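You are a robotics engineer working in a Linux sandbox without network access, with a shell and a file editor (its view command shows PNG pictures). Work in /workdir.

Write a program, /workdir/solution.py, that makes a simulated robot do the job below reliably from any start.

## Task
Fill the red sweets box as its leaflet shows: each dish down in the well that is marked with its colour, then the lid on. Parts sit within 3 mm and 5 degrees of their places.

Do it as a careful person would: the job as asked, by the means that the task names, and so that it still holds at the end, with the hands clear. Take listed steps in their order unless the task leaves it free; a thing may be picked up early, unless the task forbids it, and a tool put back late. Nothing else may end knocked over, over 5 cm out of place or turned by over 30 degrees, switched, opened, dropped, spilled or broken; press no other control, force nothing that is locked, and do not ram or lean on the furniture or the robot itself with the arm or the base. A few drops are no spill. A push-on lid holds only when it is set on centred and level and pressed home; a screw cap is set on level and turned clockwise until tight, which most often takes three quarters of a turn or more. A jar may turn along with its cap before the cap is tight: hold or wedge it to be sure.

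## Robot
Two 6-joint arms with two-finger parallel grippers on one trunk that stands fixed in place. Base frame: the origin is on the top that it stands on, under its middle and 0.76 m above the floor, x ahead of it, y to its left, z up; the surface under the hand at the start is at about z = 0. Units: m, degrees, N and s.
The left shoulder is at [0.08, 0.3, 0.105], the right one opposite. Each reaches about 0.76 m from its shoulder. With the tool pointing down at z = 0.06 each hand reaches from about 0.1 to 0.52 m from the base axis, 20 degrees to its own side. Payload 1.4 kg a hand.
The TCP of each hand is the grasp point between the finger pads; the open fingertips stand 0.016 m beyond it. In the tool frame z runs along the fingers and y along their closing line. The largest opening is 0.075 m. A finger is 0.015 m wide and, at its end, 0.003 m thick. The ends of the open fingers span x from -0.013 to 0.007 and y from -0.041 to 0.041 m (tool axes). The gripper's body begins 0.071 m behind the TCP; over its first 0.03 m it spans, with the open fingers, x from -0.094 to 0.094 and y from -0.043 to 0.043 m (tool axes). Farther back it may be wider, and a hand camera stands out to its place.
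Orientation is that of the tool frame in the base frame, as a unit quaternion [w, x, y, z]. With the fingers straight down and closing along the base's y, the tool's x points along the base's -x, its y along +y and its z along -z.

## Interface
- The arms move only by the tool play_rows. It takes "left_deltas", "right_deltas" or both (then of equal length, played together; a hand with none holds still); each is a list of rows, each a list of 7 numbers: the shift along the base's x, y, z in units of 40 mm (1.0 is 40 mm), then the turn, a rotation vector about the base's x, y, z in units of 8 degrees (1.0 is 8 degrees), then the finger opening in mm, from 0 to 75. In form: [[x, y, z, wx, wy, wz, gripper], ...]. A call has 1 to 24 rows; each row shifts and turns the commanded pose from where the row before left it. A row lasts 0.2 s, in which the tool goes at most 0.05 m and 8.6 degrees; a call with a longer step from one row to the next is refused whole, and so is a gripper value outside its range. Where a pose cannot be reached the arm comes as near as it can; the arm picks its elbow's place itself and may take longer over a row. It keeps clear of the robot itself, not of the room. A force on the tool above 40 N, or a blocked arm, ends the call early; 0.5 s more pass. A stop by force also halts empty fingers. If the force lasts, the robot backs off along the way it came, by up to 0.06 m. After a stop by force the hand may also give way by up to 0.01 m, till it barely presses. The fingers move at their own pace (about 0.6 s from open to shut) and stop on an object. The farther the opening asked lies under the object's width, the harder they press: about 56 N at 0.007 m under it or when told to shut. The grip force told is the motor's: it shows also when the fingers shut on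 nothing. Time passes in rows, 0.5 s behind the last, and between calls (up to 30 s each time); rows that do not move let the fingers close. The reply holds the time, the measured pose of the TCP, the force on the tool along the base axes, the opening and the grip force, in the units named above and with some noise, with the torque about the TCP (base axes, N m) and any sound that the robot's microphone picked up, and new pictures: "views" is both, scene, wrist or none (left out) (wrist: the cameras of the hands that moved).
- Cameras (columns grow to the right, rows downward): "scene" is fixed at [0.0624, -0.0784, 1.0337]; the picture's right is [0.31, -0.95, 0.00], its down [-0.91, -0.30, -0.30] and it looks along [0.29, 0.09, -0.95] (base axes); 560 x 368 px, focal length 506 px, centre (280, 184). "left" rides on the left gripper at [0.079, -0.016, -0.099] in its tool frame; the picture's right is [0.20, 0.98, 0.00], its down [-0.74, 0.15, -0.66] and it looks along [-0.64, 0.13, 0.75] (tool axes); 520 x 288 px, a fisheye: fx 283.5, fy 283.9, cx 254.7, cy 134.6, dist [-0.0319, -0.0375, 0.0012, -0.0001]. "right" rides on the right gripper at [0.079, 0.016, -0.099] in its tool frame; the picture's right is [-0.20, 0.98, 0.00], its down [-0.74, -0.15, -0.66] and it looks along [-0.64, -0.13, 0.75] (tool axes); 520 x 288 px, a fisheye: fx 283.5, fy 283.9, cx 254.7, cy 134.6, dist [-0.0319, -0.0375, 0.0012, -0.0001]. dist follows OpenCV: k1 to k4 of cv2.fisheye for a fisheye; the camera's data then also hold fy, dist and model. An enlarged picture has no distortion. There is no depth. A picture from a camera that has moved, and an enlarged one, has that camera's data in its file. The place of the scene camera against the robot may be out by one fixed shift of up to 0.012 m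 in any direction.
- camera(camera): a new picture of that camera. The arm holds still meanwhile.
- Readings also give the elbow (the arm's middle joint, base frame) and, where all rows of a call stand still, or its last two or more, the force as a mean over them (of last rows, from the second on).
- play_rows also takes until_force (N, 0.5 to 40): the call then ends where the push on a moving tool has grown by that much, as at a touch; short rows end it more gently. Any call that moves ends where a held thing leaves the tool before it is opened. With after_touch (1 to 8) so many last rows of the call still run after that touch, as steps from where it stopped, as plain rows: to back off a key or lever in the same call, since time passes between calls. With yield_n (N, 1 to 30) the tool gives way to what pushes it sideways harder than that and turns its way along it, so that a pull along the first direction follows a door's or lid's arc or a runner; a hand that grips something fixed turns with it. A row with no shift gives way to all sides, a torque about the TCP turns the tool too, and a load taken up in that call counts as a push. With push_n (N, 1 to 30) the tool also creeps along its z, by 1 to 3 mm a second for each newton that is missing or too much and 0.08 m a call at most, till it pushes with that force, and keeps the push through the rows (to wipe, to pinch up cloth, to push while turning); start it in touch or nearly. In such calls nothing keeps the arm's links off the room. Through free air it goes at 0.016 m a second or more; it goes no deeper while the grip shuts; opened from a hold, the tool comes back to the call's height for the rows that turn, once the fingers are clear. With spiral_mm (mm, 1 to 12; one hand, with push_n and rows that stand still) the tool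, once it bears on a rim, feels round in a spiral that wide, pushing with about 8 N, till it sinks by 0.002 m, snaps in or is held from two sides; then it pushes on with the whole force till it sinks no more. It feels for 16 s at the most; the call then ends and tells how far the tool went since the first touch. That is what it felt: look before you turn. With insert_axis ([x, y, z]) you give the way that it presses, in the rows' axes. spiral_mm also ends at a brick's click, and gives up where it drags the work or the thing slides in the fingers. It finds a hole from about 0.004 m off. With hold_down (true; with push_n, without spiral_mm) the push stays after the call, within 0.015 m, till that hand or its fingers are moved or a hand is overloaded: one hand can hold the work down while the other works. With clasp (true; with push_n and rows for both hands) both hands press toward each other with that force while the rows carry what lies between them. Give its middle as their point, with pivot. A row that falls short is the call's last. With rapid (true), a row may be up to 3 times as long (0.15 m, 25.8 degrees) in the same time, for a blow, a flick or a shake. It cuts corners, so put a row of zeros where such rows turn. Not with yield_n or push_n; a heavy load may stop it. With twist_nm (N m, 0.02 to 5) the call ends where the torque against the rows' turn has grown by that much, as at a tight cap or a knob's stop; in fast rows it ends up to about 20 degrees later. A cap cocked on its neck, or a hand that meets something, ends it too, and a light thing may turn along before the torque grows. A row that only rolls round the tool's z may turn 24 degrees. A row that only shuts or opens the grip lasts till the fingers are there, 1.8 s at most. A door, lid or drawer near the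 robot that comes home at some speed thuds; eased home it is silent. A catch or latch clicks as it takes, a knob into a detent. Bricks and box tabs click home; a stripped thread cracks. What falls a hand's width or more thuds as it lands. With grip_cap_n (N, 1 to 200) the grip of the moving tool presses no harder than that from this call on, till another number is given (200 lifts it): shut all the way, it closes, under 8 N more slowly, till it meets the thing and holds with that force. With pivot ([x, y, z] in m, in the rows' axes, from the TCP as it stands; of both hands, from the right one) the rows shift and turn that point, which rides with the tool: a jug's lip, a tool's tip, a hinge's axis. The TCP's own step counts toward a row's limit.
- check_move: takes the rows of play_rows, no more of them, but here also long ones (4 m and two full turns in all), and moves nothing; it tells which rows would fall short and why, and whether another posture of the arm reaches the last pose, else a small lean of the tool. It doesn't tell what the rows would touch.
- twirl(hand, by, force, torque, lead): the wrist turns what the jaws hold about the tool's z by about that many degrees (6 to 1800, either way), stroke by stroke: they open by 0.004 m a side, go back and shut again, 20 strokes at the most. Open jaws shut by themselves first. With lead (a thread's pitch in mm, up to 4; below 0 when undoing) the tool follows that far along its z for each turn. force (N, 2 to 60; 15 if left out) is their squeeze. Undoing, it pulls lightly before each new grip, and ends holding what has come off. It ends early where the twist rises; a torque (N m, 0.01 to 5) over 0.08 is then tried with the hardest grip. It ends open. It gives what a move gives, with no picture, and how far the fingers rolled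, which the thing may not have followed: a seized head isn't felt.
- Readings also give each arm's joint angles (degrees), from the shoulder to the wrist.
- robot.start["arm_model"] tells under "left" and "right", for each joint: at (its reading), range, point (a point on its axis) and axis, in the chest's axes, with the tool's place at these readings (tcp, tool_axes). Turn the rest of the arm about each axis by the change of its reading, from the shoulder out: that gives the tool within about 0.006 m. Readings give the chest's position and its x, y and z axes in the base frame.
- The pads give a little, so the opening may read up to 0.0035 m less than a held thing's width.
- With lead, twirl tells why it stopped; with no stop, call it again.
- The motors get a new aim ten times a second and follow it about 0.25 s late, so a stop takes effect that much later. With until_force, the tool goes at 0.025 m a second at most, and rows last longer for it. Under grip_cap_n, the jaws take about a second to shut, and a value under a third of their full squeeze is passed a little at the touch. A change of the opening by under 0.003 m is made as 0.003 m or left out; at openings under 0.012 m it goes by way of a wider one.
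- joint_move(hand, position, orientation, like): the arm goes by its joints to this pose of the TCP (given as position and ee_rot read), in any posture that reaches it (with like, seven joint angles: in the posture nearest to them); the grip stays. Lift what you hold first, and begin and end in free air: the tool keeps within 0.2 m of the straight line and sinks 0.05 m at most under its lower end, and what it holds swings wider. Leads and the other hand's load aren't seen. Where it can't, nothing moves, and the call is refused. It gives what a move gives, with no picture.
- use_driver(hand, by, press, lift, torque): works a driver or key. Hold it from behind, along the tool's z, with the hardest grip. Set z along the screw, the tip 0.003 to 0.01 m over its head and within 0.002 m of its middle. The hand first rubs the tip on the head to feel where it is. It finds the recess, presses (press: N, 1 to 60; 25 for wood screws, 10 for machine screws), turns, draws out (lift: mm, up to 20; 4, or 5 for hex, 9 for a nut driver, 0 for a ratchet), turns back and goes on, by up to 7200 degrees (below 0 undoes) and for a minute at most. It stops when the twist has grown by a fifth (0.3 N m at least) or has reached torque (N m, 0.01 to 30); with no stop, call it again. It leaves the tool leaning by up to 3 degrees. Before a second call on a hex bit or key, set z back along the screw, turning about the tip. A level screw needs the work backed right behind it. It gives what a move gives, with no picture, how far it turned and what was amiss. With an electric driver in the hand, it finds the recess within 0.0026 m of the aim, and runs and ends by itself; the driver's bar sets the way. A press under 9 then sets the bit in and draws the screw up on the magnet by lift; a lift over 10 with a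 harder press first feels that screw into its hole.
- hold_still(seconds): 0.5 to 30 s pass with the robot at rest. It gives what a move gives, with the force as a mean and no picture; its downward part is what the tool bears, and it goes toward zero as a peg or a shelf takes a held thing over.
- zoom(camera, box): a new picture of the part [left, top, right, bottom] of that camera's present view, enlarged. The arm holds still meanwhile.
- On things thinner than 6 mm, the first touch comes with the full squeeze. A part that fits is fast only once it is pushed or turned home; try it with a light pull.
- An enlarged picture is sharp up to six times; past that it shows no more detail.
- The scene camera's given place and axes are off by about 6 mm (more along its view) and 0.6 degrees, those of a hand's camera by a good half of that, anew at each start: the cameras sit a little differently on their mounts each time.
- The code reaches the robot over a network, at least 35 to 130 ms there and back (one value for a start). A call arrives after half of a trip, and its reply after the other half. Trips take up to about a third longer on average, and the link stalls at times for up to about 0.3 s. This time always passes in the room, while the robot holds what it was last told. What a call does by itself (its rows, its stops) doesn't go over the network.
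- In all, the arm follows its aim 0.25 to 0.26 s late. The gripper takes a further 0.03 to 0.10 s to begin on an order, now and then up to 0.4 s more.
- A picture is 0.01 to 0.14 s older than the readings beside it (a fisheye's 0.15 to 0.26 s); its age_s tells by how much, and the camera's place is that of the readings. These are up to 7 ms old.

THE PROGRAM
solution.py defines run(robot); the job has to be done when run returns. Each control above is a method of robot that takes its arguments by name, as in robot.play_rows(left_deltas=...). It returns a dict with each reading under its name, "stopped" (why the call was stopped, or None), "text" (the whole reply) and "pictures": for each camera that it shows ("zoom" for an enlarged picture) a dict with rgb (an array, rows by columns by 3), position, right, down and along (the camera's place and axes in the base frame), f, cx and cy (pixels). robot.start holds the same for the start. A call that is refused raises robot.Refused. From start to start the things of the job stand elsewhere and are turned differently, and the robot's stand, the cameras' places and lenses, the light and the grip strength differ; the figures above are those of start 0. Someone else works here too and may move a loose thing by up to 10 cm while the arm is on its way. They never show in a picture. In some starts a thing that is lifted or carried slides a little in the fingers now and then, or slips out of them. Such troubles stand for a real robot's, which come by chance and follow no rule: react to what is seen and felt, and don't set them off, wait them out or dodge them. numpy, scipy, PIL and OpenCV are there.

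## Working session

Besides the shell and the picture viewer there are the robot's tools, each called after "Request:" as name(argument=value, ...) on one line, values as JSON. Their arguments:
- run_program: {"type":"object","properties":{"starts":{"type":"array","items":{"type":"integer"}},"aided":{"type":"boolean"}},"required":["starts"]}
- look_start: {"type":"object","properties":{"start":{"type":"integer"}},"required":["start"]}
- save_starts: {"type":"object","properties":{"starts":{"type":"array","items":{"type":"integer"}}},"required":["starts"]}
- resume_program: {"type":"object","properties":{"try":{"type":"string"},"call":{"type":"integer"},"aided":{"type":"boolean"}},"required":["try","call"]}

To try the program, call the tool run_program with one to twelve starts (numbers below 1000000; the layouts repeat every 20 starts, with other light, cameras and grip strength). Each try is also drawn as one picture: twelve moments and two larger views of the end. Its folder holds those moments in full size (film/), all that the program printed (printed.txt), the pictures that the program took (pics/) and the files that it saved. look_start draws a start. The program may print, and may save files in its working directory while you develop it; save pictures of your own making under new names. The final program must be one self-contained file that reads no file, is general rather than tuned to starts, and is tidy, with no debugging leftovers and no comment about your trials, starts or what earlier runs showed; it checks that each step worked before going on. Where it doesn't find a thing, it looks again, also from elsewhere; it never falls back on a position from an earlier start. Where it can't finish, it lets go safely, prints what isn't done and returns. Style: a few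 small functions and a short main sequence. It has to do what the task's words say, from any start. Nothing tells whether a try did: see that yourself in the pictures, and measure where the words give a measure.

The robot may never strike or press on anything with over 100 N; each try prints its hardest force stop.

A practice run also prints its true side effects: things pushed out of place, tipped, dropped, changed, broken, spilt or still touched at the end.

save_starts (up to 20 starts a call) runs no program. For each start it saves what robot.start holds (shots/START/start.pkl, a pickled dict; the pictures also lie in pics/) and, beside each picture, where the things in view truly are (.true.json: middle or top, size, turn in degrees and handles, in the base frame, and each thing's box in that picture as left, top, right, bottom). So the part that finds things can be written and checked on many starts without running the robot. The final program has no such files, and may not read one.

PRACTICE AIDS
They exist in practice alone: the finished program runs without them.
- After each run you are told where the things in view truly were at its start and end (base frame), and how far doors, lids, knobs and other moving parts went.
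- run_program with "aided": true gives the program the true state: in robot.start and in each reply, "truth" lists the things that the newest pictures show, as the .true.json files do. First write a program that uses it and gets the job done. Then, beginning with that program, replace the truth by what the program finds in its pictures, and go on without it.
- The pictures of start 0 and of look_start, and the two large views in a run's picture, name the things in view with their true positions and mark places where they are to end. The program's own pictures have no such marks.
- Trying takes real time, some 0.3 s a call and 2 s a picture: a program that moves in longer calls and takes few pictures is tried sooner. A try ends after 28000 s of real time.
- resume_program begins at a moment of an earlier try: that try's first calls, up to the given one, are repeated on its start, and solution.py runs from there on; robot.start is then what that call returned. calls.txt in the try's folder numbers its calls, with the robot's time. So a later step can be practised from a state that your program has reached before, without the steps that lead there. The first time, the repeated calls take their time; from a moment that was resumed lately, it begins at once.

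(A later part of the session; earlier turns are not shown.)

Request:
run_program(starts=[6], aided=true)

```text
start 6: the program ran to its end; ended at 2 s after 13 calls; force stops 0; side effects: none; picture: runs/003_start6/film.png
truly, at the start (base frame, m): sweets box base middle [0.355, 0.0, 0.011], turned -90.0 degrees; coconut dish middle [0.162, 0.013, 0.015], turned -178.0 degrees; melon seed dish middle [0.449, 0.202, 0.015], turned -81.0 degrees; winter melon dish middle [0.196, 0.268, 0.015], turned 123.0 degrees; kumquat dish middle [0.358, 0.195, 0.015], turned -82.0 degrees; tamarind dish middle [0.323, 0.324, 0.015], turned -85.0 degrees; ginger dish middle [0.495, 0.343, 0.015], turned -82.0 degrees; lotus seed dish middle [0.47, -0.165, 0.023], turned -80.0 degrees; sweets box lid middle [0.314, -0.296, 0.041], turned -85.0 degrees; sweets box leaflet middle [0.631, 0.025, 0.133], turned -88.0 degrees
truly, at the end (base frame, m): sweets box base middle [0.355, 0.0, 0.011], turned -90.0 degrees; coconut dish middle [0.162, 0.013, 0.015], turned -178.0 degrees; melon seed dish middle [0.449, 0.202, 0.015], turned -81.0 degrees; winter melon dish middle [0.196, 0.268, 0.015], turned 123.0 degrees; kumquat dish middle [0.358, 0.195, 0.015], turned -82.0 degrees; tamarind dish middle [0.323, 0.324, 0.015], turned -85.0 degrees; ginger dish middle [0.495, 0.343, 0.015], turned -82.0 degrees; lotus seed dish middle [0.47, -0.165, 0.023], turned -80.0 degrees; sweets box lid middle [0.314, -0.296, 0.041], turned -85.0 degrees; sweets box leaflet middle [0.631, 0.025, 0.133], turned -88.0 degrees
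 times; it has an f, cx and cy of its own
{'position': array([-0.0357,  0.01  ,  1.0017]), 'right': array([-0.0217, -0.9998,  0.    ]), 'down': array([-0.925 ,  0.0201, -0.3795]), 'along': array([ 0.3795, -0.0083, -0.9252]), 'f': 3382.5, 'cx': 296.7, 'cy': 160.6, 'age_s': 0.044, 'rgb': (368, 560, 3)} 6.69 times; it has an f, cx and cy of its own
{'position': array([-0.0357,  0.01  ,  1.0017]), 'right': array([-0.0217, -0.9998,  0.    ]), 'down': array([-0.925 ,  0.0201, -0.3795]), 'along': array([ 0.3795, -0.0083, -0.9252]), 'f': 1691.2, 'cx': 698.2, 'cy': 214.1, 'age_s': 0.097, 'rgb': (368, 560, 3)} 3.35 times; it has an f, cx and cy of its own
{'position': array([-0.0357,  0.01  ,  1.0017]), 'right': array([-0.0217, -0.9998,  0.    ]), 'down': array([-0.925 ,  0.0201, -0.3795]), 'along': array([ 0.3795, -0.0083, -0.9252]), 'f': 1488.3, 'cx': -146.9, 'cy': 129.5, 'age_s': 0.056, 'rgb': (368, 560, 3)} 2.94 times; it has an f, cx and cy of its own
{'position': array([-0.0357,  0.01  ,  1.0017]), 'right': array([-0.0217, -0.9998,  0.    ]), 'down': array([-0.925 ,  0.0201, -0.3795]), 'along': array([ 0.3795, -0.0083, -0.9252]), 'f': 4134.2, 'cx': -333.3, 'cy': 605.2, 'age_s': 0.072, 'rgb': (368, 560, 3)} 8.18 times; it has an f, cx and cy of its own
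{'position': array([-0.0357,  0.01  ,  1.0017]), 'right': array([-0.0217, -0.9998,  0.    ]), 'down': array([-0.925 ,  0.0201, -0.3795]), 'along': array([ 0.3795, -0.0083, -0.9252]), 'f': 4134.2, 'cx': 1077.3, 'cy': 523.4, 'age_s': 0.098, 'rgb': (368, 560, 3)} 8.18 times; it has an f, cx and cy of its own
{'position': array([0.3181, 0.2818, 0.2324]), 'right': array([-0.2051,  0.9787, -0.0012]), 'down': array([0.7417, 0.1562, 0.6522]), 'along': array([ 0.6385,  0.1329, -0.758 ]), 'f': 467.4, 'cx': 246.7, 'cy': 386.9, 'age_s': 0.254, 'rgb': (520, 520, 3)} 1.65 times; it has an f, cx and cy of its own
{'position': array([0.3181, 0.2818, 0.2324]), 'right': array([-0.2051,  0.9787, -0.0012]), 'down': array([0.7418, 0.1562, 0.6522]), 'along': array([ 0.6385,  0.1329, -0.758 ]), 'f': 121.2, 'cx': 259.8, 'cy': 259.8, 'age_s': 0.236, 'rgb': (520, 520, 3)} 0.43 times; it has an f, cx and cy of its own
dict_keys(['stopped', 'text', 'taken', 'truth', 'pictures']) taken
dict_keys(['stopped', 'text', 'left hand would fall short', 'truth', 'pictures']) left hand would fall short: row 1, 2, 3, 4 (row 1: joint 4 at its end (1 is at the shoulder); short by 0.059 m and 0.0 degrees; no clear posture reaches the last pose from here)
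```

```bash
cd /workdir; ls runs/003_start6 runs/003_start6/pics; head -c 3000 runs/003_start6/printed.txt; python3 -c "
import cv2,glob,numpy as np
fs=sorted(glob.glob('runs/003_start6/pics/*zoom*.png'))
ims=[cv2.imread(f) for f in fs]
print([i.shape for i in ims])
cv2.imwrite('tmp/a.png',np.vstack([np.hstack(ims[0:3]),np.hstack(ims[3:6]),np.hstack(ims[6:9])]))
"
```

```text
runs/003_start6:
calls.txt
film
film.png
pics
printed.txt
solution.py

runs/003_start6/pics:
000_left.json
000_left.png
000_right.json
000_right.png
000_scene.json
000_scene.png
001_zoom.json
001_zoom.png
002_zoom.json
002_zoom.png
003_zoom.json
003_zoom.png
004_zoom.json
004_zoom.png
005_zoom.json
005_zoom.png
006_zoom.json
006_zoom.png
007_zoom.json
007_zoom.png
008_zoom.json
008_zoom.png
009_zoom.json
009_zoom.png
010_zoom.json
010_zoom.png
011_zoom.json
011_zoom.png
012_left.json
012_left.png
dict_keys(['stopped', 'text', 'time_s', 'left_position', 'left_ee_rot', 'left_force', 'left_wrist_torque', 'left_opening', 'left_finger_force', 'left_joint angles', 'left_elbow', 'right_position', 'right_ee_rot', 'right_force', 'right_wrist_torque', 'right_opening', 'right_finger_force', 'right_joint angles', 'right_elbow', 'chest position', 'chest axes', 'truth', 'pictures', 'arm_model'])
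[{'name': 'sweets box base', 'centre': [0.355, 0.0, 0.011], 'size': [0.245, 0.212, 0.022], 'yaw': -90.0, 'tilt': 0, 'foot_top_z': [0.0, 0.022]}, {'name': 'coconut dish', 'centre': [0.162, 0.013, 0.015], 'size': [0.101, 0.056, 0.03], 'yaw': -178.0, 'tilt': 0, 'foot_top_z': [0.0, 0.03]}, {'name': 'melon seed dish', 'centre': [0.449, 0.202, 0.015], 'size': [0.101, 0.056, 0.03], 'yaw': -81.0, 'tilt': 0, 'foot_top_z': [0.0, 0.03]}, {'name': 'winter melon dish', 'centre': [0.196, 0.268, 0.015], 'size': [0.101, 0.056, 0.03], 'yaw': 123.0, 'tilt': 0, 'foot_top_z': [0.0, 0.03]}, {'name': 'kumquat dish', 'centre': [0.358, 0.195, 0.015], 'size': [0.101, 0.056, 0.03], 'yaw': -82.0, 'tilt': 0, 'foot_top_z': [0.0, 0.03]}, {'name': 'tamarind dish', 'centre': [0.323, 0.324, 0.015], 'size': [0.101, 0.056, 0.03], 'yaw': -85.0, 'tilt': 0, 'foot_top_z': [0.0, 0.03]}, {'name': 'ginger dish', 'centre': [0.495, 0.343, 0.015], 'size': [0.101, 0.056, 0.03], 'yaw': -82.0, 'tilt': 0, 'foot_top_z': [0.0, 0.03]}, {'name': 'lotus seed dish', 'centre': [0.47, -0.165, 0.023], 'size': [0.065, 0.056, 0.046], 'yaw': -80.0, 'tilt': 0, 'foot_top_z': [0.0, 0.046]}, {'name': 'sweets box lid', 'centre': [0.314, -0.296, 0.041], 'size': [0.238, 0.206, 0.081], 'yaw': -85.0, 'tilt': 0, 'foot_top_z': [0.0, 0.081]}, {'name': 'sweets box leaflet', 'centre': [0.631, 0.025, 0.133], 'size': [0.42, 0.193, 0.265], 'yaw': -88.0, 'tilt': 0, 'foot_top_z': [0.0, 0.265]}]
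{'position': array([-0.0357,  0.01  ,  1.0017]), 'right': array([-0.0217, -0.9998,  0.    ]), 'down': array([-0.925 ,  0.0201, -0.3795]), 'along': array([ 0.3795, -0.0083, -0.9252]), 'f': 1286.8, 'cx': 330.9, 'cy': 468.4, 'age_s': 0.067, 'rgb': (368, 560, 3)} 2.55 times; it has an f, cx and cy of its own
{'position': array([-0.0357,  0.01  ,  1.0017]), 'right': array([-0.0217, -0.9998,  0.    ]), 'down': array([-0.925 ,  0.0201, -0.3795]), 'along': array([ 0.3795, -0.0083, -0.9252]), 'f': 2573.6, 'cx': 636.4, 'cy': 936.7, 'age_s': 0.073, 'rgb': (368, 560, 3)} 5.09 times; it has an f, cx and cy of its own
{'position': array([-0.0357,  0.01  ,  1.0017]), 'right': array([-0.0217, -0.9998,  0.    ]), 'down': array([-0.925 ,  0.0201, -0.3795]), 'along': array([ 0.3795, -0.0083, -0.9252]), 'f': 2573.6, 'cx': 101.8, 'cy': 936.7, 'age_s': 0.089, 'rgb': (368, 560, 3)} 5.09 times; it has an f, cx and cy of its own
{'position': array([-0.0357,  0.01  ,  1.0017]), 'right': array([-0.0217, -0.9998,  0.    ]), 'down': array([-0.925 ,  0.0201, -0.3795]), 'along': array([ 0.3795, -0.0083, -0.9252]), 'f': 1691.2, 'cx': 288.4, 'cy': 163.9, 'age_s': 0.095, 'rgb': (368[(368, 560, 3), (368, 560, 3), (368, 560, 3), (368, 560, 3), (368, 560, 3), (368, 560, 3), (368, 560, 3), (368, 560, 3), (368, 560, 3), (520, 520, 3), (520, 520, 3)]
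```

View /workdir/tmp/a.png

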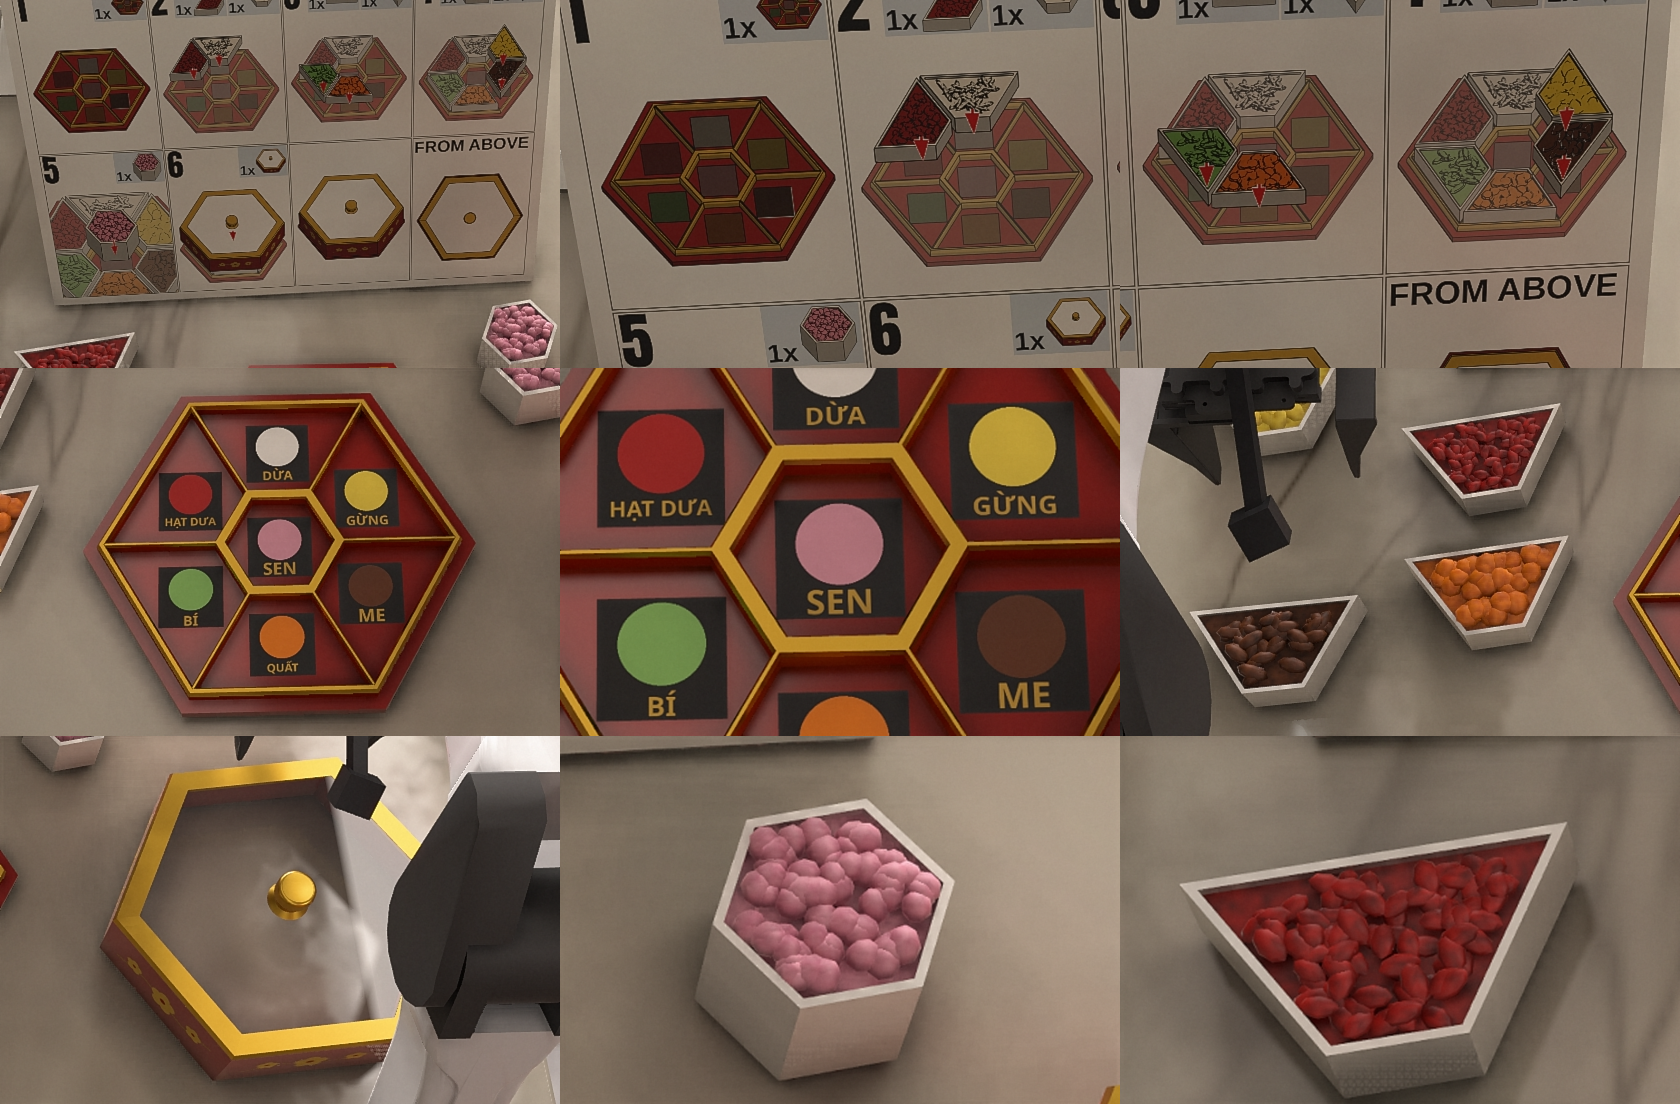

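```bash
cd /workdir; mkdir -p dev; cat > dev/kin.py <<'EOF'
import numpy as np
from scipy.spatial.transform import Rotation as Rot
class Arm:
    def __init__(s, start, side):
        m=start['arm_model'][side]
        s.idx=[0,1,3,4,5,6]
        s.at=np.radians(m['at'])[s.idx]; s.rng=np.radians(m['range'])[s.idx]
        c=np.array(start['chest position'])
        s.pt=np.array(m['point'])[s.idx]+c; s.ax=np.array(m['axis'])[s.idx]
        s.ax/=np.linalg.norm(s.ax,axis=1)[:,None]
        s.tcp=np.array(m['tcp'])+c; s.R=Rot.from_matrix(np.array(m['tool_axes']).T).as_matrix()
    def fk(s,q,jac=False):
        R=np.eye(3); t=np.zeros(3); A=[];P=[]
        for a,p,d in zip(s.ax,s.pt,q-s.at):
            A.append(R@a);P.append(R@p+t)
            Q=Rot.from_rotvec(a*d).as_matrix()
            t=t+R@(p-Q@p); R=R@Q
        pos=R@s.tcp+t
        if jac:
            A=np.array(A);P=np.array(P)
            return pos,R@s.R,np.vstack([np.cross(A,pos-P).T,A.T]),P
        return pos,R@s.R
    def ik(s,pos,R,q=None):
        q=s.at.copy() if q is None else q.copy()
        for i in range(60):
            p,Q,J,_=s.fk(q,True)
            e=np.r_[pos-p,0.2*Rot.from_matrix(R@Q.T).as_rotvec()]
            if np.linalg.norm(e)<2e-5: break
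            J[3:]*=0.2
            d=np.linalg.solve(J.T@J+1e-5*np.eye(6),J.T@e)
            q=np.clip(q+d*min(1,0.4/np.abs(d).max()),s.rng[:,0],s.rng[:,1])
        return q,np.linalg.norm(e)
def down(yaw):
    return Rot.from_euler('z',yaw,degrees=True).as_matrix()@np.diag([-1.,1,-1])
EOF
cd dev; python3 -c "
import pickle
from kin import *
np.set_printoptions(precision=4,suppress=True,linewidth=150)
d=pickle.load(open('../shots/6/start.pkl','rb'))
A=Arm(d,'left')
print(A.fk(A.at))
print(A.fk(np.zeros(6),True)[3],A.fk(np.zeros(6)))
for z in [0.02,0.04,0.06,0.08,0.1,0.12,0.15,0.18,0.2]:
    ok=[r for r in np.arange(0.02,0.6,0.005) if A.ik(np.array([0.06+r,0.3,z]),down(0))[1]<3e-4]
    print(z,(round(min(ok),3),round(max(ok),3)) if ok else None)
for r in [0.1,0.2,0.3,0.4,0.44,0.46,0.47]:
    print(r,np.degrees(A.ik(np.array([0.06+r,0.3,0.04]),down(0))[0]))
for s in range(0,20,4):
    d=pickle.load(open(f'../shots/{s}/start.pkl','rb'))
    for side in ['left','right']:
        A=Arm(d,side); print(s,side,A.fk(np.radians([0,0,0,0,90,0]))[0],A.fk(np.radians([0,0,0,0,90,0]),True)[3].ravel())
"
```

```text
(array([0.3963, 0.2984, 0.1315]), array([[-1.    , -0.0033, -0.0056],
       [-0.0033,  1.    , -0.0012],
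       [ 0.0056, -0.0012, -1.    ]]))
[[ 0.0598  0.3     0.064 ]
 [ 0.0798  0.3     0.1049]
 [ 0.0798  0.2999  0.3689]
 [ 0.0198  0.3     0.6139]
 [-0.0197  0.3     0.6879]
 [ 0.0198  0.2647  0.6879]] (array([0.0638, 0.1337, 0.6879]), array([[ 1.    ,  0.0001, -0.0001],
       [-0.0001, -0.    , -1.    ],
       [-0.0001,  1.    , -0.    ]]))
0.02 (np.float64(0.02), np.float64(0.465))
0.04 (np.float64(0.02), np.float64(0.455))
0.06 (np.float64(0.02), np.float64(0.44))
0.08 (np.float64(0.02), np.float64(0.425))
0.1 (np.float64(0.035), np.float64(0.41))
0.12 (np.float64(0.055), np.float64(0.39))
0.15 (np.float64(0.105), np.float64(0.345))
0.18 (np.float64(0.215), np.float64(0.23))
0.2 None
0.1 [  0.0125 -27.2683 144.6035  62.6643  90.0004   0.0137]
0.2 [  0.0054  -2.6149 126.8602  55.7541  90.0004   0.0065]
0.3 [  0.0024  18.4192 102.6487  58.9313  90.0004   0.0036]
0.4 [ 0.0008 40.9768 68.2162 70.8063 90.0004  0.0019]
0.44 [ 0.0003 53.6772 45.7516 80.5706 90.0004  0.0015]
0.46 [ 0.0001 66.6853 20.5447 88.     90.0004  0.0013]
0.47 [ 0.     76.1628  2.     88.     90.0004  0.0012]
0 left [0.0642 0.3    0.8542] [ 0.0602  0.3     0.064   0.0802  0.3     0.1049  0.0802  0.3     0.3689  0.0202  0.2999  0.614  -0.0193  0.3     0.6879  0.0202  0.3     0.7233]
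0 right [ 0.0642 -0.3     0.8542] [ 0.0602 -0.3     0.064   0.0802 -0.3     0.1049  0.0802 -0.3     0.3689  0.0202 -0.2999  0.6139 -0.0193 -0.3     0.6879  0.0202 -0.3     0.7232]
4 left [0.0642 0.3001 0.8541] [ 0.0601  0.3001  0.0639  0.0801  0.3001  0.1048  0.0801  0.3001  0.3688  0.0201  0.3001  0.6138 -0.0194  0.3001  0.6877  0.0201  0.3001  0.7231]
4 right [ 0.0641 -0.2999  0.8541] [ 0.0601 -0.2999  0.0639  0.0801 -0.2999  0.1048  0.0801 -0.2998  0.3689  0.0202 -0.2999  0.6139 -0.0194 -0.2999  0.6879  0.0201 -0.3     0.7232]
8 left [0.0641 0.2999 0.8542] [ 0.06    0.2999  0.0641  0.08    0.2999  0.105   0.08    0.2999  0.3691  0.0201  0.2999  0.614  -0.0195  0.2999  0.688   0.0201  0.2999  0.7233]
8 right [ 0.0641 -0.3     0.8543] [ 0.06   -0.3001  0.0641  0.08   -0.3001  0.105   0.08   -0.3     0.369   0.02   -0.3001  0.614  -0.0195 -0.3001  0.688   0.02   -0.3     0.7233]
12 left [0.0638 0.3    0.8542] [ 0.0599  0.3     0.0639  0.0799  0.3     0.1048  0.0798  0.3     0.3688  0.0198  0.3     0.6139 -0.0197  0.3     0.6879  0.0198  0.3     0.7232]
12 right [ 0.0639 -0.3     0.8541] [ 0.0599 -0.3     0.0639  0.0799 -0.3     0.1048  0.0798 -0.2999  0.3688  0.0199 -0.3     0.6139 -0.0196 -0.3     0.6878  0.0199 -0.3     0.7232]
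16 left [0.0641 0.2999 0.8541] [ 0.0601  0.2999  0.0639  0.0801  0.2999  0.1048  0.08    0.2999  0.3688  0.0201  0.2999  0.6139 -0.0194  0.2999  0.6879  0.02    0.2999  0.7232]
16 right [ 0.0641 -0.3001  0.854 ] [ 0.0601 -0.3001  0.0639  0.0801 -0.3001  0.1048  0.0801 -0.3001  0.3688  0.0201 -0.3     0.6138 -0.0193 -0.3001  0.6877  0.0202 -0.3001  0.7231]
```

```bash
cd /workdir; cat > solution.py <<'EOF'
import numpy as np, pickle
from scipy.spatial.transform import Rotation as Rot
np.set_printoptions(precision=4,suppress=True,linewidth=170)
LOG=[]
def down(yaw,lean=0):
    return Rot.from_euler('z',yaw,degrees=True)*Rot.from_euler('y',-lean,degrees=True)*Rot.from_matrix(np.diag([-1.,1,-1]))
def quat(q): return Rot.from_quat(np.roll(q,-1))
class H:
    def __init__(s,robot,side):
        s.r=robot;s.side=side;s.p=np.array(robot.start[side+'_position']);s.R=quat(robot.start[side+'_ee_rot']);s.g=75
    def go(s,p,R,g=None,views=None,pad=0,tag='',**k):
        p=np.array(p,float); d=p-s.p; w=(R*s.R.inv()).as_rotvec(degrees=True)
        if g is not None: s.g=g
        n=int(max(1,np.ceil(np.linalg.norm(d)/0.03),np.ceil(np.linalg.norm(w)/8)))
        rows=[[*(d/n/0.04),*(w/n/8),s.g]]*n+[[0]*6+[s.g]]*pad
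        if views: k['views']=views
        r=s.r.play_rows(**{s.side+'_deltas':[[float(x) for x in row] for row in rows]},**k)
        s.p=p;s.R=R
        m=np.array(r[s.side+'_position']); Q=quat(r[s.side+'_ee_rot'])
        print(tag,r['time_s'],'cmd',p,'err mm',(m-p)*1000,'rot',(Q*R.inv()).as_rotvec(degrees=True).round(1),'F',r[s.side+'_force'],r['stopped'],r[s.side+'_joint angles'])
        LOG.append((tag,s.side,p,R.as_matrix(),r))
        return r
def run(robot):
    L=H(robot,'left')
    r=L.go(L.p,L.R,tag='zero'); print(r['text'])
    for i in range(2): L.go(L.p,L.R,tag='zero')
    L.go([0.25,0.25,0.15],down(0))
    L.go([0.30,0.08,0.12],down(-45),views='both',pad=2,tag='v')
    robot.zoom(camera='left',box=[130,0,390,260])
    L.go([0.31,0.04,0.08],down(-30),views='wrist',pad=2,tag='v')
    robot.zoom(camera='left',box=[130,0,390,260])
    robot.zoom(camera='left',box=[200,40,320,160])
    L.go([0.31,0.04,0.06],down(0,25),views='wrist',pad=2,tag='v')
    robot.zoom(camera='left',box=[130,0,390,260])
    L.go([0.34,0.04,0.08],down(-90),views='wrist',pad=2,tag='v')
    L.go([0.34,0.04,0.08],down(30),views='wrist',pad=2,tag='v')
    L.go([0.28,0.0,0.08],down(60),views='wrist',pad=2,tag='v')
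    L.go([0.32,0.04,0.08],down(0),views='wrist',pad=2,tag='v')
    for ax in range(3):
        for st in [1,1,1,1,2,2,-1,-1,-1,-1,-2,-2]:
            d=np.zeros(3); d[ax]=st/1000
            L.go(L.p+d,L.R,tag='step')
    L.go([0.32,0.04,0.08],down(0),g=56,views='wrist',pad=3,tag='v')
    pickle.dump(LOG,open('log.pkl','wb'))
EOF
```

```text
(no output)
```

Request:
run_program(starts=[6], aided=true)

```text
start 6: the program ran to its end; ended at 55 s after 52 calls; force stops 0; side effects: none; picture: runs/004_start6/film.png
truly, at the start (base frame, m): sweets box base middle [0.355, 0.0, 0.011], turned -90.0 degrees; coconut dish middle [0.162, 0.013, 0.015], turned -178.0 degrees; melon seed dish middle [0.449, 0.202, 0.015], turned -81.0 degrees; winter melon dish middle [0.196, 0.268, 0.015], turned 123.0 degrees; kumquat dish middle [0.358, 0.195, 0.015], turned -82.0 degrees; tamarind dish middle [0.323, 0.324, 0.015], turned -85.0 degrees; ginger dish middle [0.495, 0.343, 0.015], turned -82.0 degrees; lotus seed dish middle [0.47, -0.165, 0.023], turned -80.0 degrees; sweets box lid middle [0.314, -0.296, 0.041], turned -85.0 degrees; sweets box leaflet middle [0.631, 0.025, 0.133], turned -88.0 degrees
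truly, at the end (base frame, m): sweets box base middle [0.355, 0.0, 0.011], turned -90.0 degrees; coconut dish middle [0.162, 0.013, 0.015], turned -178.0 degrees; melon seed dish middle [0.449, 0.202, 0.015], turned -81.0 degrees; winter melon dish middle [0.196, 0.268, 0.015], turned 123.0 degrees; kumquat dish middle [0.358, 0.195, 0.015], turned -82.0 degrees; tamarind dish middle [0.323, 0.324, 0.015], turned -85.0 degrees; ginger dish middle [0.495, 0.343, 0.015], turned -82.0 degrees; lotus seed dish middle [0.47, -0.165, 0.023], turned -80.0 degrees; sweets box lid middle [0.314, -0.296, 0.041], turned -85.0 degrees; sweets box leaflet middle [0.631, 0.025, 0.133], turned -88.0 degrees
3] None [40.0, 28.1, 0.0, 79.5, 72.3, 89.9, 39.7]
step 40.7 cmd [0.32  0.045 0.08 ] err mm [ 0.2 -0.6  0.9] rot [-0.2 -0.1 -0.3] F [-1.1, -0.1, 0.4] None [40.0, 28.2, 0.0, 79.2, 72.4, 89.9, 39.8]
step 41.6 cmd [0.32  0.044 0.08 ] err mm [ 0.5 -0.5  1.4] rot [-0.2 -0.1 -0.3] F [-0.4, 1.1, -0.4] None [40.1, 28.4, 0.0, 78.8, 72.5, 89.9, 39.8]
step 42.5 cmd [0.32  0.042 0.08 ] err mm [-0.2  0.   1.5] rot [-0.2 -0.1 -0.3] F [0.6, -0.6, 0.0] None [40.3, 28.5, 0.0, 78.7, 72.6, 89.9, 40.1]
step 43.3 cmd [0.32 0.04 0.08] err mm [0.  0.2 1. ] rot [-0.1  0.  -0.3] F [-1.4, 1.2, -0.5] None [40.5, 29.0, 0.0, 78.1, 72.8, 89.9, 40.2]
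step 44.1 cmd [0.32  0.04  0.081] err mm [0.3 0.3 0.2] rot [-0.1 -0.1 -0.2] F [-0.8, 0.9, -0.6] None [40.5, 29.0, 0.0, 78.1, 72.8, 89.9, 40.2]
step 45.0 cmd [0.32  0.04  0.082] err mm [0.6 0.3 0.5] rot [-0.1 -0.1 -0.2] F [-1.5, 1.3, -0.1] None [40.4, 29.0, 0.0, 77.8, 73.1, 89.9, 40.2]
step 45.8 cmd [0.32  0.04  0.083] err mm [0.2 0.  0.6] rot [-0.1  0.  -0.2] F [-1.3, 1.7, -1.3] None [40.5, 29.0, 0.0, 77.5, 73.5, 89.9, 40.3]
step 46.6 cmd [0.32  0.04  0.084] err mm [ 1.  -0.1  1. ] rot [-0.2 -0.1 -0.2] F [-1.5, 2.2, -0.9] None [40.5, 29.0, 0.0, 77.1, 73.7, 89.9, 40.2]
step 47.5 cmd [0.32  0.04  0.086] err mm [ 0.1 -0.2  0.5] rot [-0.1  0.  -0.3] F [-0.3, 0.0, -0.8] None [40.5, 29.0, 0.0, 76.9, 74.0, 89.9, 40.3]
step 48.3 cmd [0.32  0.04  0.088] err mm [ 0.2  0.2 -0.3] rot [-0.1  0.  -0.2] F [-2.4, 1.1, -0.2] None [40.5, 29.0, 0.0, 76.5, 74.4, 89.9, 40.2]
step 49.2 cmd [0.32  0.04  0.087] err mm [0.4 0.1 0.8] rot [-0.1  0.  -0.2] F [-1.0, 1.0, -1.0] None [40.5, 29.0, 0.0, 76.5, 74.4, 89.9, 40.3]
step 50.0 cmd [0.32  0.04  0.086] err mm [-0.2  0.4  0.2] rot [ 0.   0.1 -0.2] F [-0.1, 0.6, -0.7] None [40.5, 29.0, 0.0, 76.9, 74.2, 89.9, 40.3]
step 50.9 cmd [0.32  0.04  0.085] err mm [-0.4  0.6  0.2] rot [ 0.   0.1 -0.2] F [0.3, -0.2, -0.5] None [40.5, 29.0, 0.0, 77.2, 73.9, 89.9, 40.3]
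step 51.7 cmd [0.32  0.04  0.084] err mm [-0.4  0.5  1.3] rot [ 0.   0.1 -0.2] F [0.6, 0.0, -0.3] None [40.5, 29.0, 0.0, 77.2, 73.9, 89.9, 40.3]
step 52.5 cmd [0.32  0.04  0.082] err mm [-0.3  0.7  0.8] rot [ 0.   0.1 -0.2] F [-0.3, -1.3, -0.3] None [40.5, 29.0, 0.0, 77.7, 73.4, 89.9, 40.3]
step 53.4 cmd [0.32 0.04 0.08] err mm [0.  0.7 1.3] rot [ 0.   0.1 -0.1] F [-0.9, -0.2, 0.6] None [40.5, 29.1, 0.0, 77.9, 73.1, 89.9, 40.3]
v 55.0 cmd [0.32 0.04 0.08] err mm [-0.4  0.4  0.9] rot [ 0.1  0.2 -0.2] F [0.7, -0.1, 0.3] None [40.5, 29.1, 0.0, 77.9, 73.1, 89.9, 40.4]
```

```bash
cd /workdir; head -52 runs/004_start6/printed.txt | cut -c1-190; ls runs/004_start6 runs/004_start6/pics | grep -v json | tr '\n' ' '; python3 -c "
import cv2,glob,numpy as np
fs=sorted(glob.glob('runs/004_start6/pics/*left.png'))[1:]
ims=[cv2.imread(f) for f in fs]
z=[cv2.imread(f) for f in sorted(glob.glob('runs/004_start6/pics/*zoom.png'))]
print(len(ims),[i.shape for i in z])
cv2.imwrite('tmp/a.png',np.vstack([np.hstack(ims[0:3]),np.hstack(ims[3:5]+ims[-1:]),np.hstack(z[1:4])]))
"
```

```text
zero 0.8 cmd [0.3965 0.2983 0.1314] err mm [0.  0.  0.1] rot [0. 0. 0.] F [-0.1, -0.4, -0.5] None [0.2, 24.9, 0.0, 72.7, 82.7, 89.9, 0.4]
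time_s: 0.8
left_position: [0.3965, 0.2983, 0.1315]
left_ee_rot: [-0.002, -0.002, 1.0, -0.001]
left_force: [-0.1, -0.4, -0.5]
left_mean force: [-0.35, -0.4, 0.29]
left_wrist_torque: [0.02, -0.01, 0.02]
left_opening: 0.0749
left_finger_force: 0.0
left_joint angles: [0.2, 24.9, 0.0, 72.7, 82.7, 89.9, 0.4]
left_elbow: [0.1909, 0.2999, 0.3452]
right_position: [0.3978, -0.2981, 0.1307]
right_ee_rot: [0.0, 0.001, 1.0, 0.001]
right_force: [1.3, -0.1, -0.5]
right_mean force: [-0.37, -0.28, -0.16]
right_wrist_torque: [0.0, 0.01, 0.02]
right_opening: 0.0749
right_finger_force: 0.0
right_joint angles: [0.3, 24.9, 0.0, 72.9, 82.3, 89.9, 0.3]
right_elbow: [0.1911, -0.2991, 0.3448]
left joints allow a turn about the tool's z of: [120.0, -120.0]
chest position: [-0.0002, 0.0, 0.1049]
chest axes: [[1.0, 0.0, 0.0], [0.0, 1.0, 0.0], [0.0, 0.0, 1.0]]
zero 1.7 cmd [0.3965 0.2983 0.1314] err mm [0. 0. 0.] rot [0. 0. 0.] F [0.5, 1.0, 0.7] None [0.2, 24.9, 0.0, 72.7, 82.7, 89.9, 0.4]
zero 2.6 cmd [0.3965 0.2983 0.1314] err mm [0. 0. 0.] rot [0. 0. 0.] F [-0.3, 0.2, -0.1] None [0.2, 24.9, 0.0, 72.7, 82.7, 89.9, 0.4]
 4.4 cmd [0.25 0.25 0.15] err mm [ 1.1 -0.6 -0.6] rot [ 0.1  0.  -0.1] F [1.4, 0.3, 1.2] None [12.2, -6.6, 0.0, 105.3, 81.4, 90.1, 12.1]
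v 6.7 cmd [0.3  0.08 0.12] err mm [-1.3 -1.   0.1] rot [0.  0.  0.2] F [-0.6, 0.4, -1.1] None [43.0, 21.6, 0.0, 80.0, 78.5, 90.0, -1.8]
v 8.3 cmd [0.31 0.04 0.08] err mm [-0.2  0.5  0.9] rot [ 0.   0.1 -0.3] F [-0.1, 0.7, 0.1] None [44.4, 29.8, 0.0, 76.9, 73.4, 89.9, 14.1]
v 10.7 cmd [0.31 0.04 0.06] err mm [ 0.1 -0.1 -0.1] rot [ 0.2  0.4 -0.3] F [0.5, -0.9, -0.6] None [49.7, 12.3, 0.0, 105.8, 45.4, 108.5, 46.7]
v 14.3 cmd [0.34 0.04 0.08] err mm [ 0.2 -0.2  1. ] rot [-0.2 -0.1  0.3] F [-0.1, 0.9, -0.2] None [47.3, 32.1, 0.0, 73.2, 74.4, 89.9, -42.4]
v 18.3 cmd [0.34 0.04 0.08] err mm [-0.1 -0.2  0.2] rot [ 0.2  0.3 -0.5] F [0.8, -0.4, -0.2] None [36.9, 28.7, 0.0, 78.7, 72.9, 90.1, 66.5]
v 20.2 cmd [0.28 0.   0.08] err mm [-0.6  0.4  0.1] rot [ 0.3  0.2 -0.5] F [0.2, -1.1, 0.3] None [47.2, 19.4, 0.0, 92.1, 68.9, 90.0, 106.8]
v 22.8 cmd [0.32 0.04 0.08] err mm [ 0.6 -0.4  0.9] rot [-0.2 -0.2  0. ] F [-1.6, 0.2, -0.4] None [40.5, 28.9, 0.0, 78.2, 72.6, 89.9, 40.5]
step 23.6 cmd [0.321 0.04  0.08 ] err mm [-0.4 -0.4  0.9] rot [-0.2 -0.2  0. ] F [-0.5, 0.0, -1.0] None [40.5, 28.9, 0.0, 78.2, 72.6, 89.9, 40.5]
step 24.5 cmd [0.322 0.04  0.08 ] err mm [-0.4 -0.4  1.2] rot [-0.3 -0.2  0. ] F [-1.7, 0.2, -0.7] None [40.4, 29.1, 0.0, 77.9, 72.7, 89.9, 40.4]
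step 25.3 cmd [0.323 0.04  0.08 ] err mm [-0.4  0.   1. ] rot [-0.3 -0.2  0. ] F [-0.6, 1.1, 0.1] None [40.3, 29.2, 0.0, 77.7, 72.8, 89.9, 40.3]
step 26.2 cmd [0.324 0.04  0.08 ] err mm [-0.2 -0.5  1.5] rot [-0.3 -0.2  0. ] F [-1.3, -0.1, 0.8] None [40.2, 29.5, 0.0, 77.3, 72.9, 89.9, 40.2]
step 27.1 cmd [0.326 0.04  0.08 ] err mm [-0.3 -0.2  0.9] rot [-0.3 -0.2  0. ] F [-1.8, 1.4, -0.8] None [40.0, 29.8, 0.0, 76.9, 73.0, 89.9, 40.0]
step 27.9 cmd [0.328 0.04  0.08 ] err mm [-0.4  0.1  1.3] rot [-0.3 -0.2  0. ] F [-0.7, 0.4, -0.5] None [39.8, 30.1, 0.0, 76.3, 73.2, 89.9, 39.8]
step 28.8 cmd [0.327 0.04  0.08 ] err mm [0.4 0.  0.9] rot [-0.2 -0.2  0. ] F [-0.4, 0.8, -0.7] None [39.8, 30.2, 0.0, 76.3, 73.2, 89.9, 39.8]
step 29.6 cmd [0.326 0.04  0.08 ] err mm [ 0.7 -0.3  0.8] rot [-0.2 -0.2 -0.1] F [-0.1, -0.7, -0.5] None [39.9, 30.1, 0.0, 76.4, 73.2, 89.9, 39.8]
step 30.5 cmd [0.325 0.04  0.08 ] err mm [-0.1  0.7  0.5] rot [-0.1  0.  -0.2] F [0.9, -1.9, -0.5] None [40.0, 29.8, 0.0, 77.0, 73.1, 89.9, 39.8]
step 31.3 cmd [0.324 0.04  0.08 ] err mm [0.2 0.7 0.2] rot [-0.1  0.  -0.2] F [1.5, -1.9, 0.0] None [40.1, 29.7, 0.0, 77.2, 73.1, 89.9, 39.9]
step 32.2 cmd [0.322 0.04  0.08 ] err mm [0.4 0.9 0.8] rot [ 0.   0.1 -0.3] F [0.9, -0.3, 0.4] None [40.2, 29.4, 0.0, 77.5, 73.1, 89.9, 40.0]
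step 33.0 cmd [0.32 0.04 0.08] err mm [0.  0.6 0.3] rot [ 0.1  0.2 -0.3] F [0.7, -0.8, -0.8] None [40.5, 29.2, 0.0, 78.0, 73.0, 89.9, 40.2]
step 33.9 cmd [0.32  0.041 0.08 ] err mm [-0.2  0.4  0.1] rot [ 0.1  0.2 -0.2] F [0.9, -1.2, -0.4] None [40.4, 29.0, 0.0, 78.3, 72.9, 89.9, 40.2]
step 34.8 cmd [0.32  0.042 0.08 ] err mm [-0.4  0.3  0.2] rot [ 0.1  0.2 -0.2] F [0.3, -1.2, 0.6] None [40.3, 28.9, 0.0, 78.6, 72.8, 89.9, 40.2]
step 35.6 cmd [0.32  0.043 0.08 ] err mm [-0.5 -0.   0.1] rot [ 0.   0.1 -0.1] F [0.9, -1.0, 1.0] None [40.2, 28.6, 0.0, 78.9, 72.6, 89.9, 40.2]
step 36.5 cmd [0.32  0.044 0.08 ] err mm [ 0.1 -0.2 -0.2] rot [ 0.1  0.2 -0.1] F [0.7, -1.7, 0.5] None [40.1, 28.6, 0.0, 78.9, 72.6, 89.9, 40.0]
step 37.4 cmd [0.32  0.046 0.08 ] err mm [-0.5 -0.   0.6] rot [ 0.1  0.2 -0.1] F [0.6, -0.9, -0.1] None [39.9, 28.2, 0.0, 79.4, 72.6, 89.9, 39.8]
step 38.2 cmd [0.32  0.048 0.08 ] err mm [-1.1  0.1  0.1] rot [ 0.1  0.2 -0.1] F [1.0, -1.6, 0.0] None [39.7, 27.8, 0.0, 80.1, 72.3, 89.9, 39.7]
step 39.1 cmd [0.32  0.047 0.08 ] err mm [-0.7  0.1  0.3] rot [ 0.   0.1 -0.1] F [-0.2, 0.8, -0.1] None [39.8, 27.9, 0.0, 79.9, 72.3, 89.9, 39.7]
runs/004_start6: calls.txt film film.png log.pkl pics printed.txt solution.py  runs/004_start6/pics: 000_left.png 000_right.png 000_scene.png 005_left.png 005_scene.png 006_zoom.png 007_left.png 008_zoom.png 009_zoom.png 010_left.png 011_zoom.png 012_left.png 014_left.png 015_left.png 017_left.png 060_left.png 8 [(520, 520, 3), (520, 520, 3), (520, 520, 3), (520, 520, 3)]
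```

View /workdir/tmp/a.png

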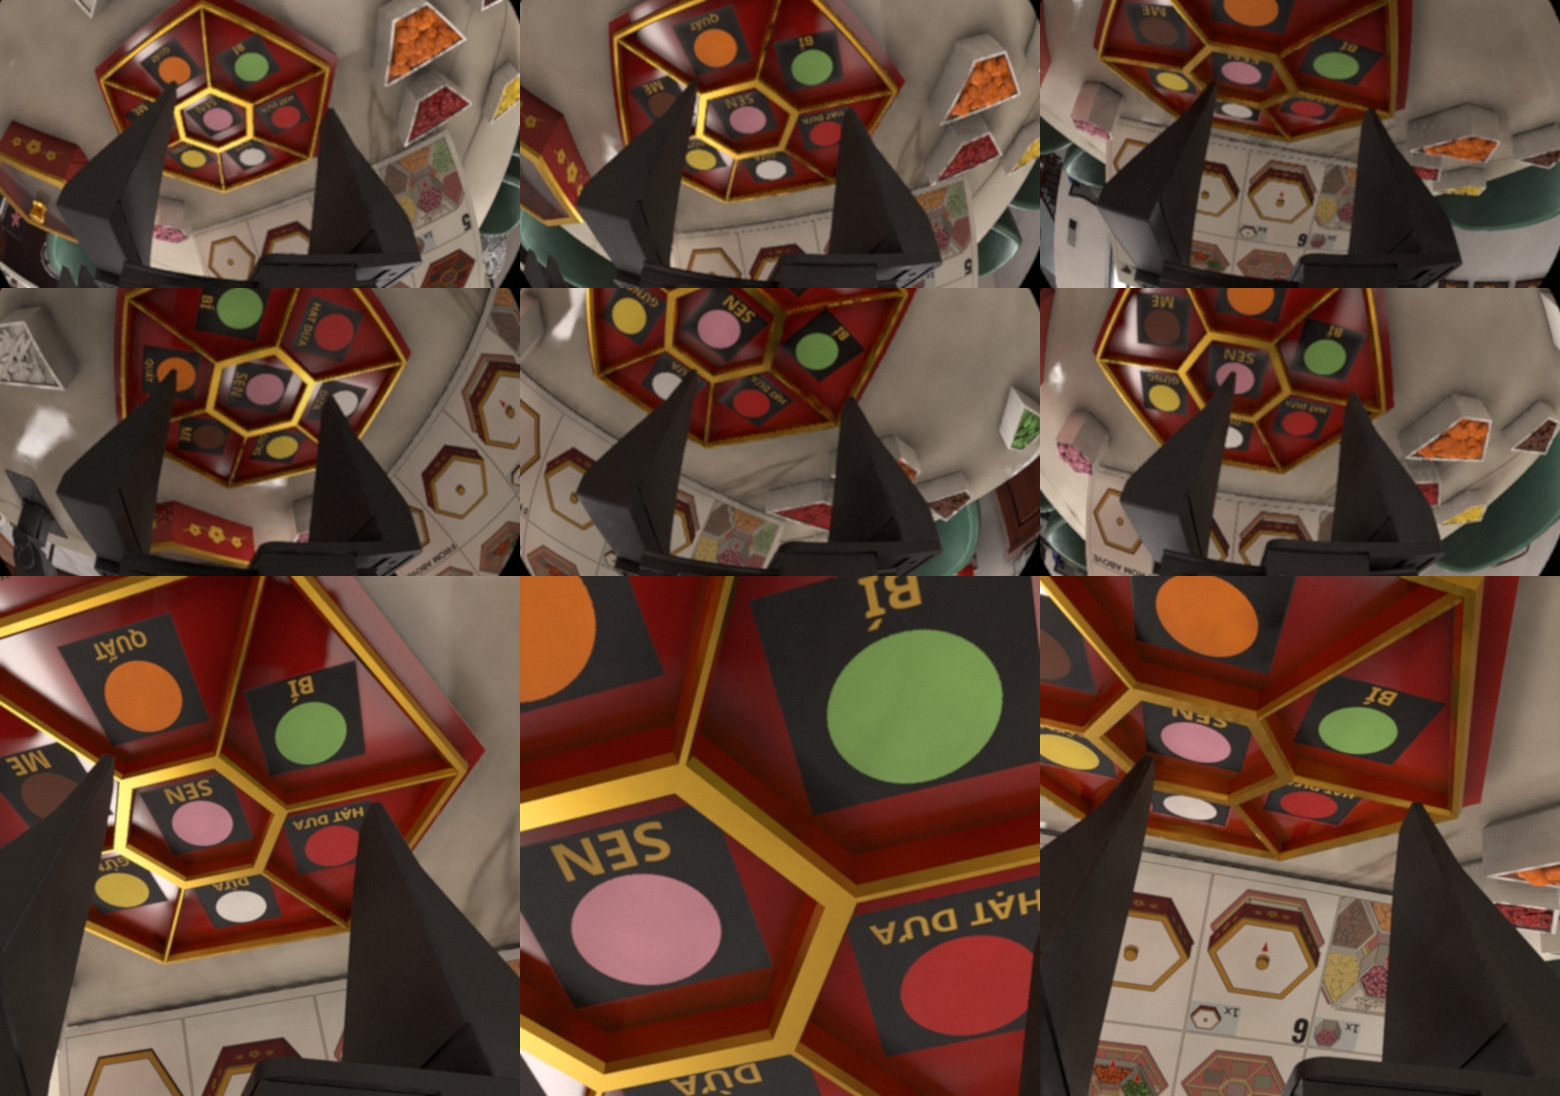

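```bash
cd /workdir; cat > dev/vis0.py <<'EOF'
import numpy as np, cv2, json
from scipy.spatial.transform import Rotation as Rot
from scipy.ndimage import map_coordinates
from scipy.optimize import least_squares
np.set_printoptions(precision=4,suppress=True,linewidth=170)
def load(path):
    d=json.load(open(path+'.json')); d={k:(np.array(v) if isinstance(v,list) else v) for k,v in d.items()}
    d['rgb']=cv2.imread(path+'.png')[:,:,::-1].copy(); return d
def campose(p):
    T=np.eye(4); T[:3,:3]=Rot.from_matrix(np.array([p['right'],p['down'],p['along']]).T).as_matrix(); T[:3,3]=p['position']; return T
def proj(p,X):
    r=np.hypot(X[...,0],X[...,1])+1e-12
    if p.get('model')=='fisheye':
        th=np.arctan2(r,X[...,2]); k=p['dist']; t2=th*th
        s=th*(1+t2*(k[0]+t2*(k[1]+t2*(k[2]+t2*k[3]))))/r
    else: s=1/X[...,2]
    return np.stack([p['f']*X[...,0]*s+p['cx']-.5,p.get('fy',p['f'])*X[...,1]*s+p['cy']-.5],-1)
def se3(v):
    T=np.eye(4); T[:3,:3]=Rot.from_rotvec(v[3:]).as_matrix(); T[:3,3]=v[:3]; return T
def tf(T,X): return X@T[:3,:3].T+T[:3,3]
def pose(x,y,z,yaw): return se3(np.array([x,y,z,0,0,np.radians(yaw)]))
def hexpts(a,z):
    t=np.radians(30+60*np.arange(6)); r=a/np.cos(np.pi/6)
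    return np.c_[r*np.cos(t),r*np.sin(t),np.full(6,z)]
def draw(p,T,polys,k=2,col=(0,255,255)):
    im=cv2.resize(p['rgb'][:,:,::-1],None,fx=k,fy=k,interpolation=cv2.INTER_CUBIC)
    for P in polys:
        for a,b in zip(P,np.roll(P,-1,0)):
            X=a+np.linspace(0,1,12)[:,None]*(b-a)
            uv=(proj(p,tf(T,X))+.5)*k-.5
            cv2.polylines(im,[np.round(uv*16).astype(np.int32)],False,col,1,cv2.LINE_AA,4)
    return im
EOF
cat > dev/geo1.py <<'EOF'
from vis0 import *
B=pose(.355,0,0,0)
ims=[]
for f in ['003_start6/pics/004_zoom','004_start6/pics/008_zoom','004_start6/pics/009_zoom','004_start6/pics/011_zoom']:
    p=load('../runs/'+f)
    T=np.linalg.inv(campose(p))@B
    im=draw(p,T,[hexpts(.106,.008),hexpts(.097,.022),hexpts(.034,.022),hexpts(.029,.022)],1)
    ims.append(cv2.copyMakeBorder(im,0,520-im.shape[0],0,0,0))
cv2.imwrite('../tmp/a.png',np.hstack(ims))
EOF
cd dev; python3 geo1.py
```

```text
(no output)
```

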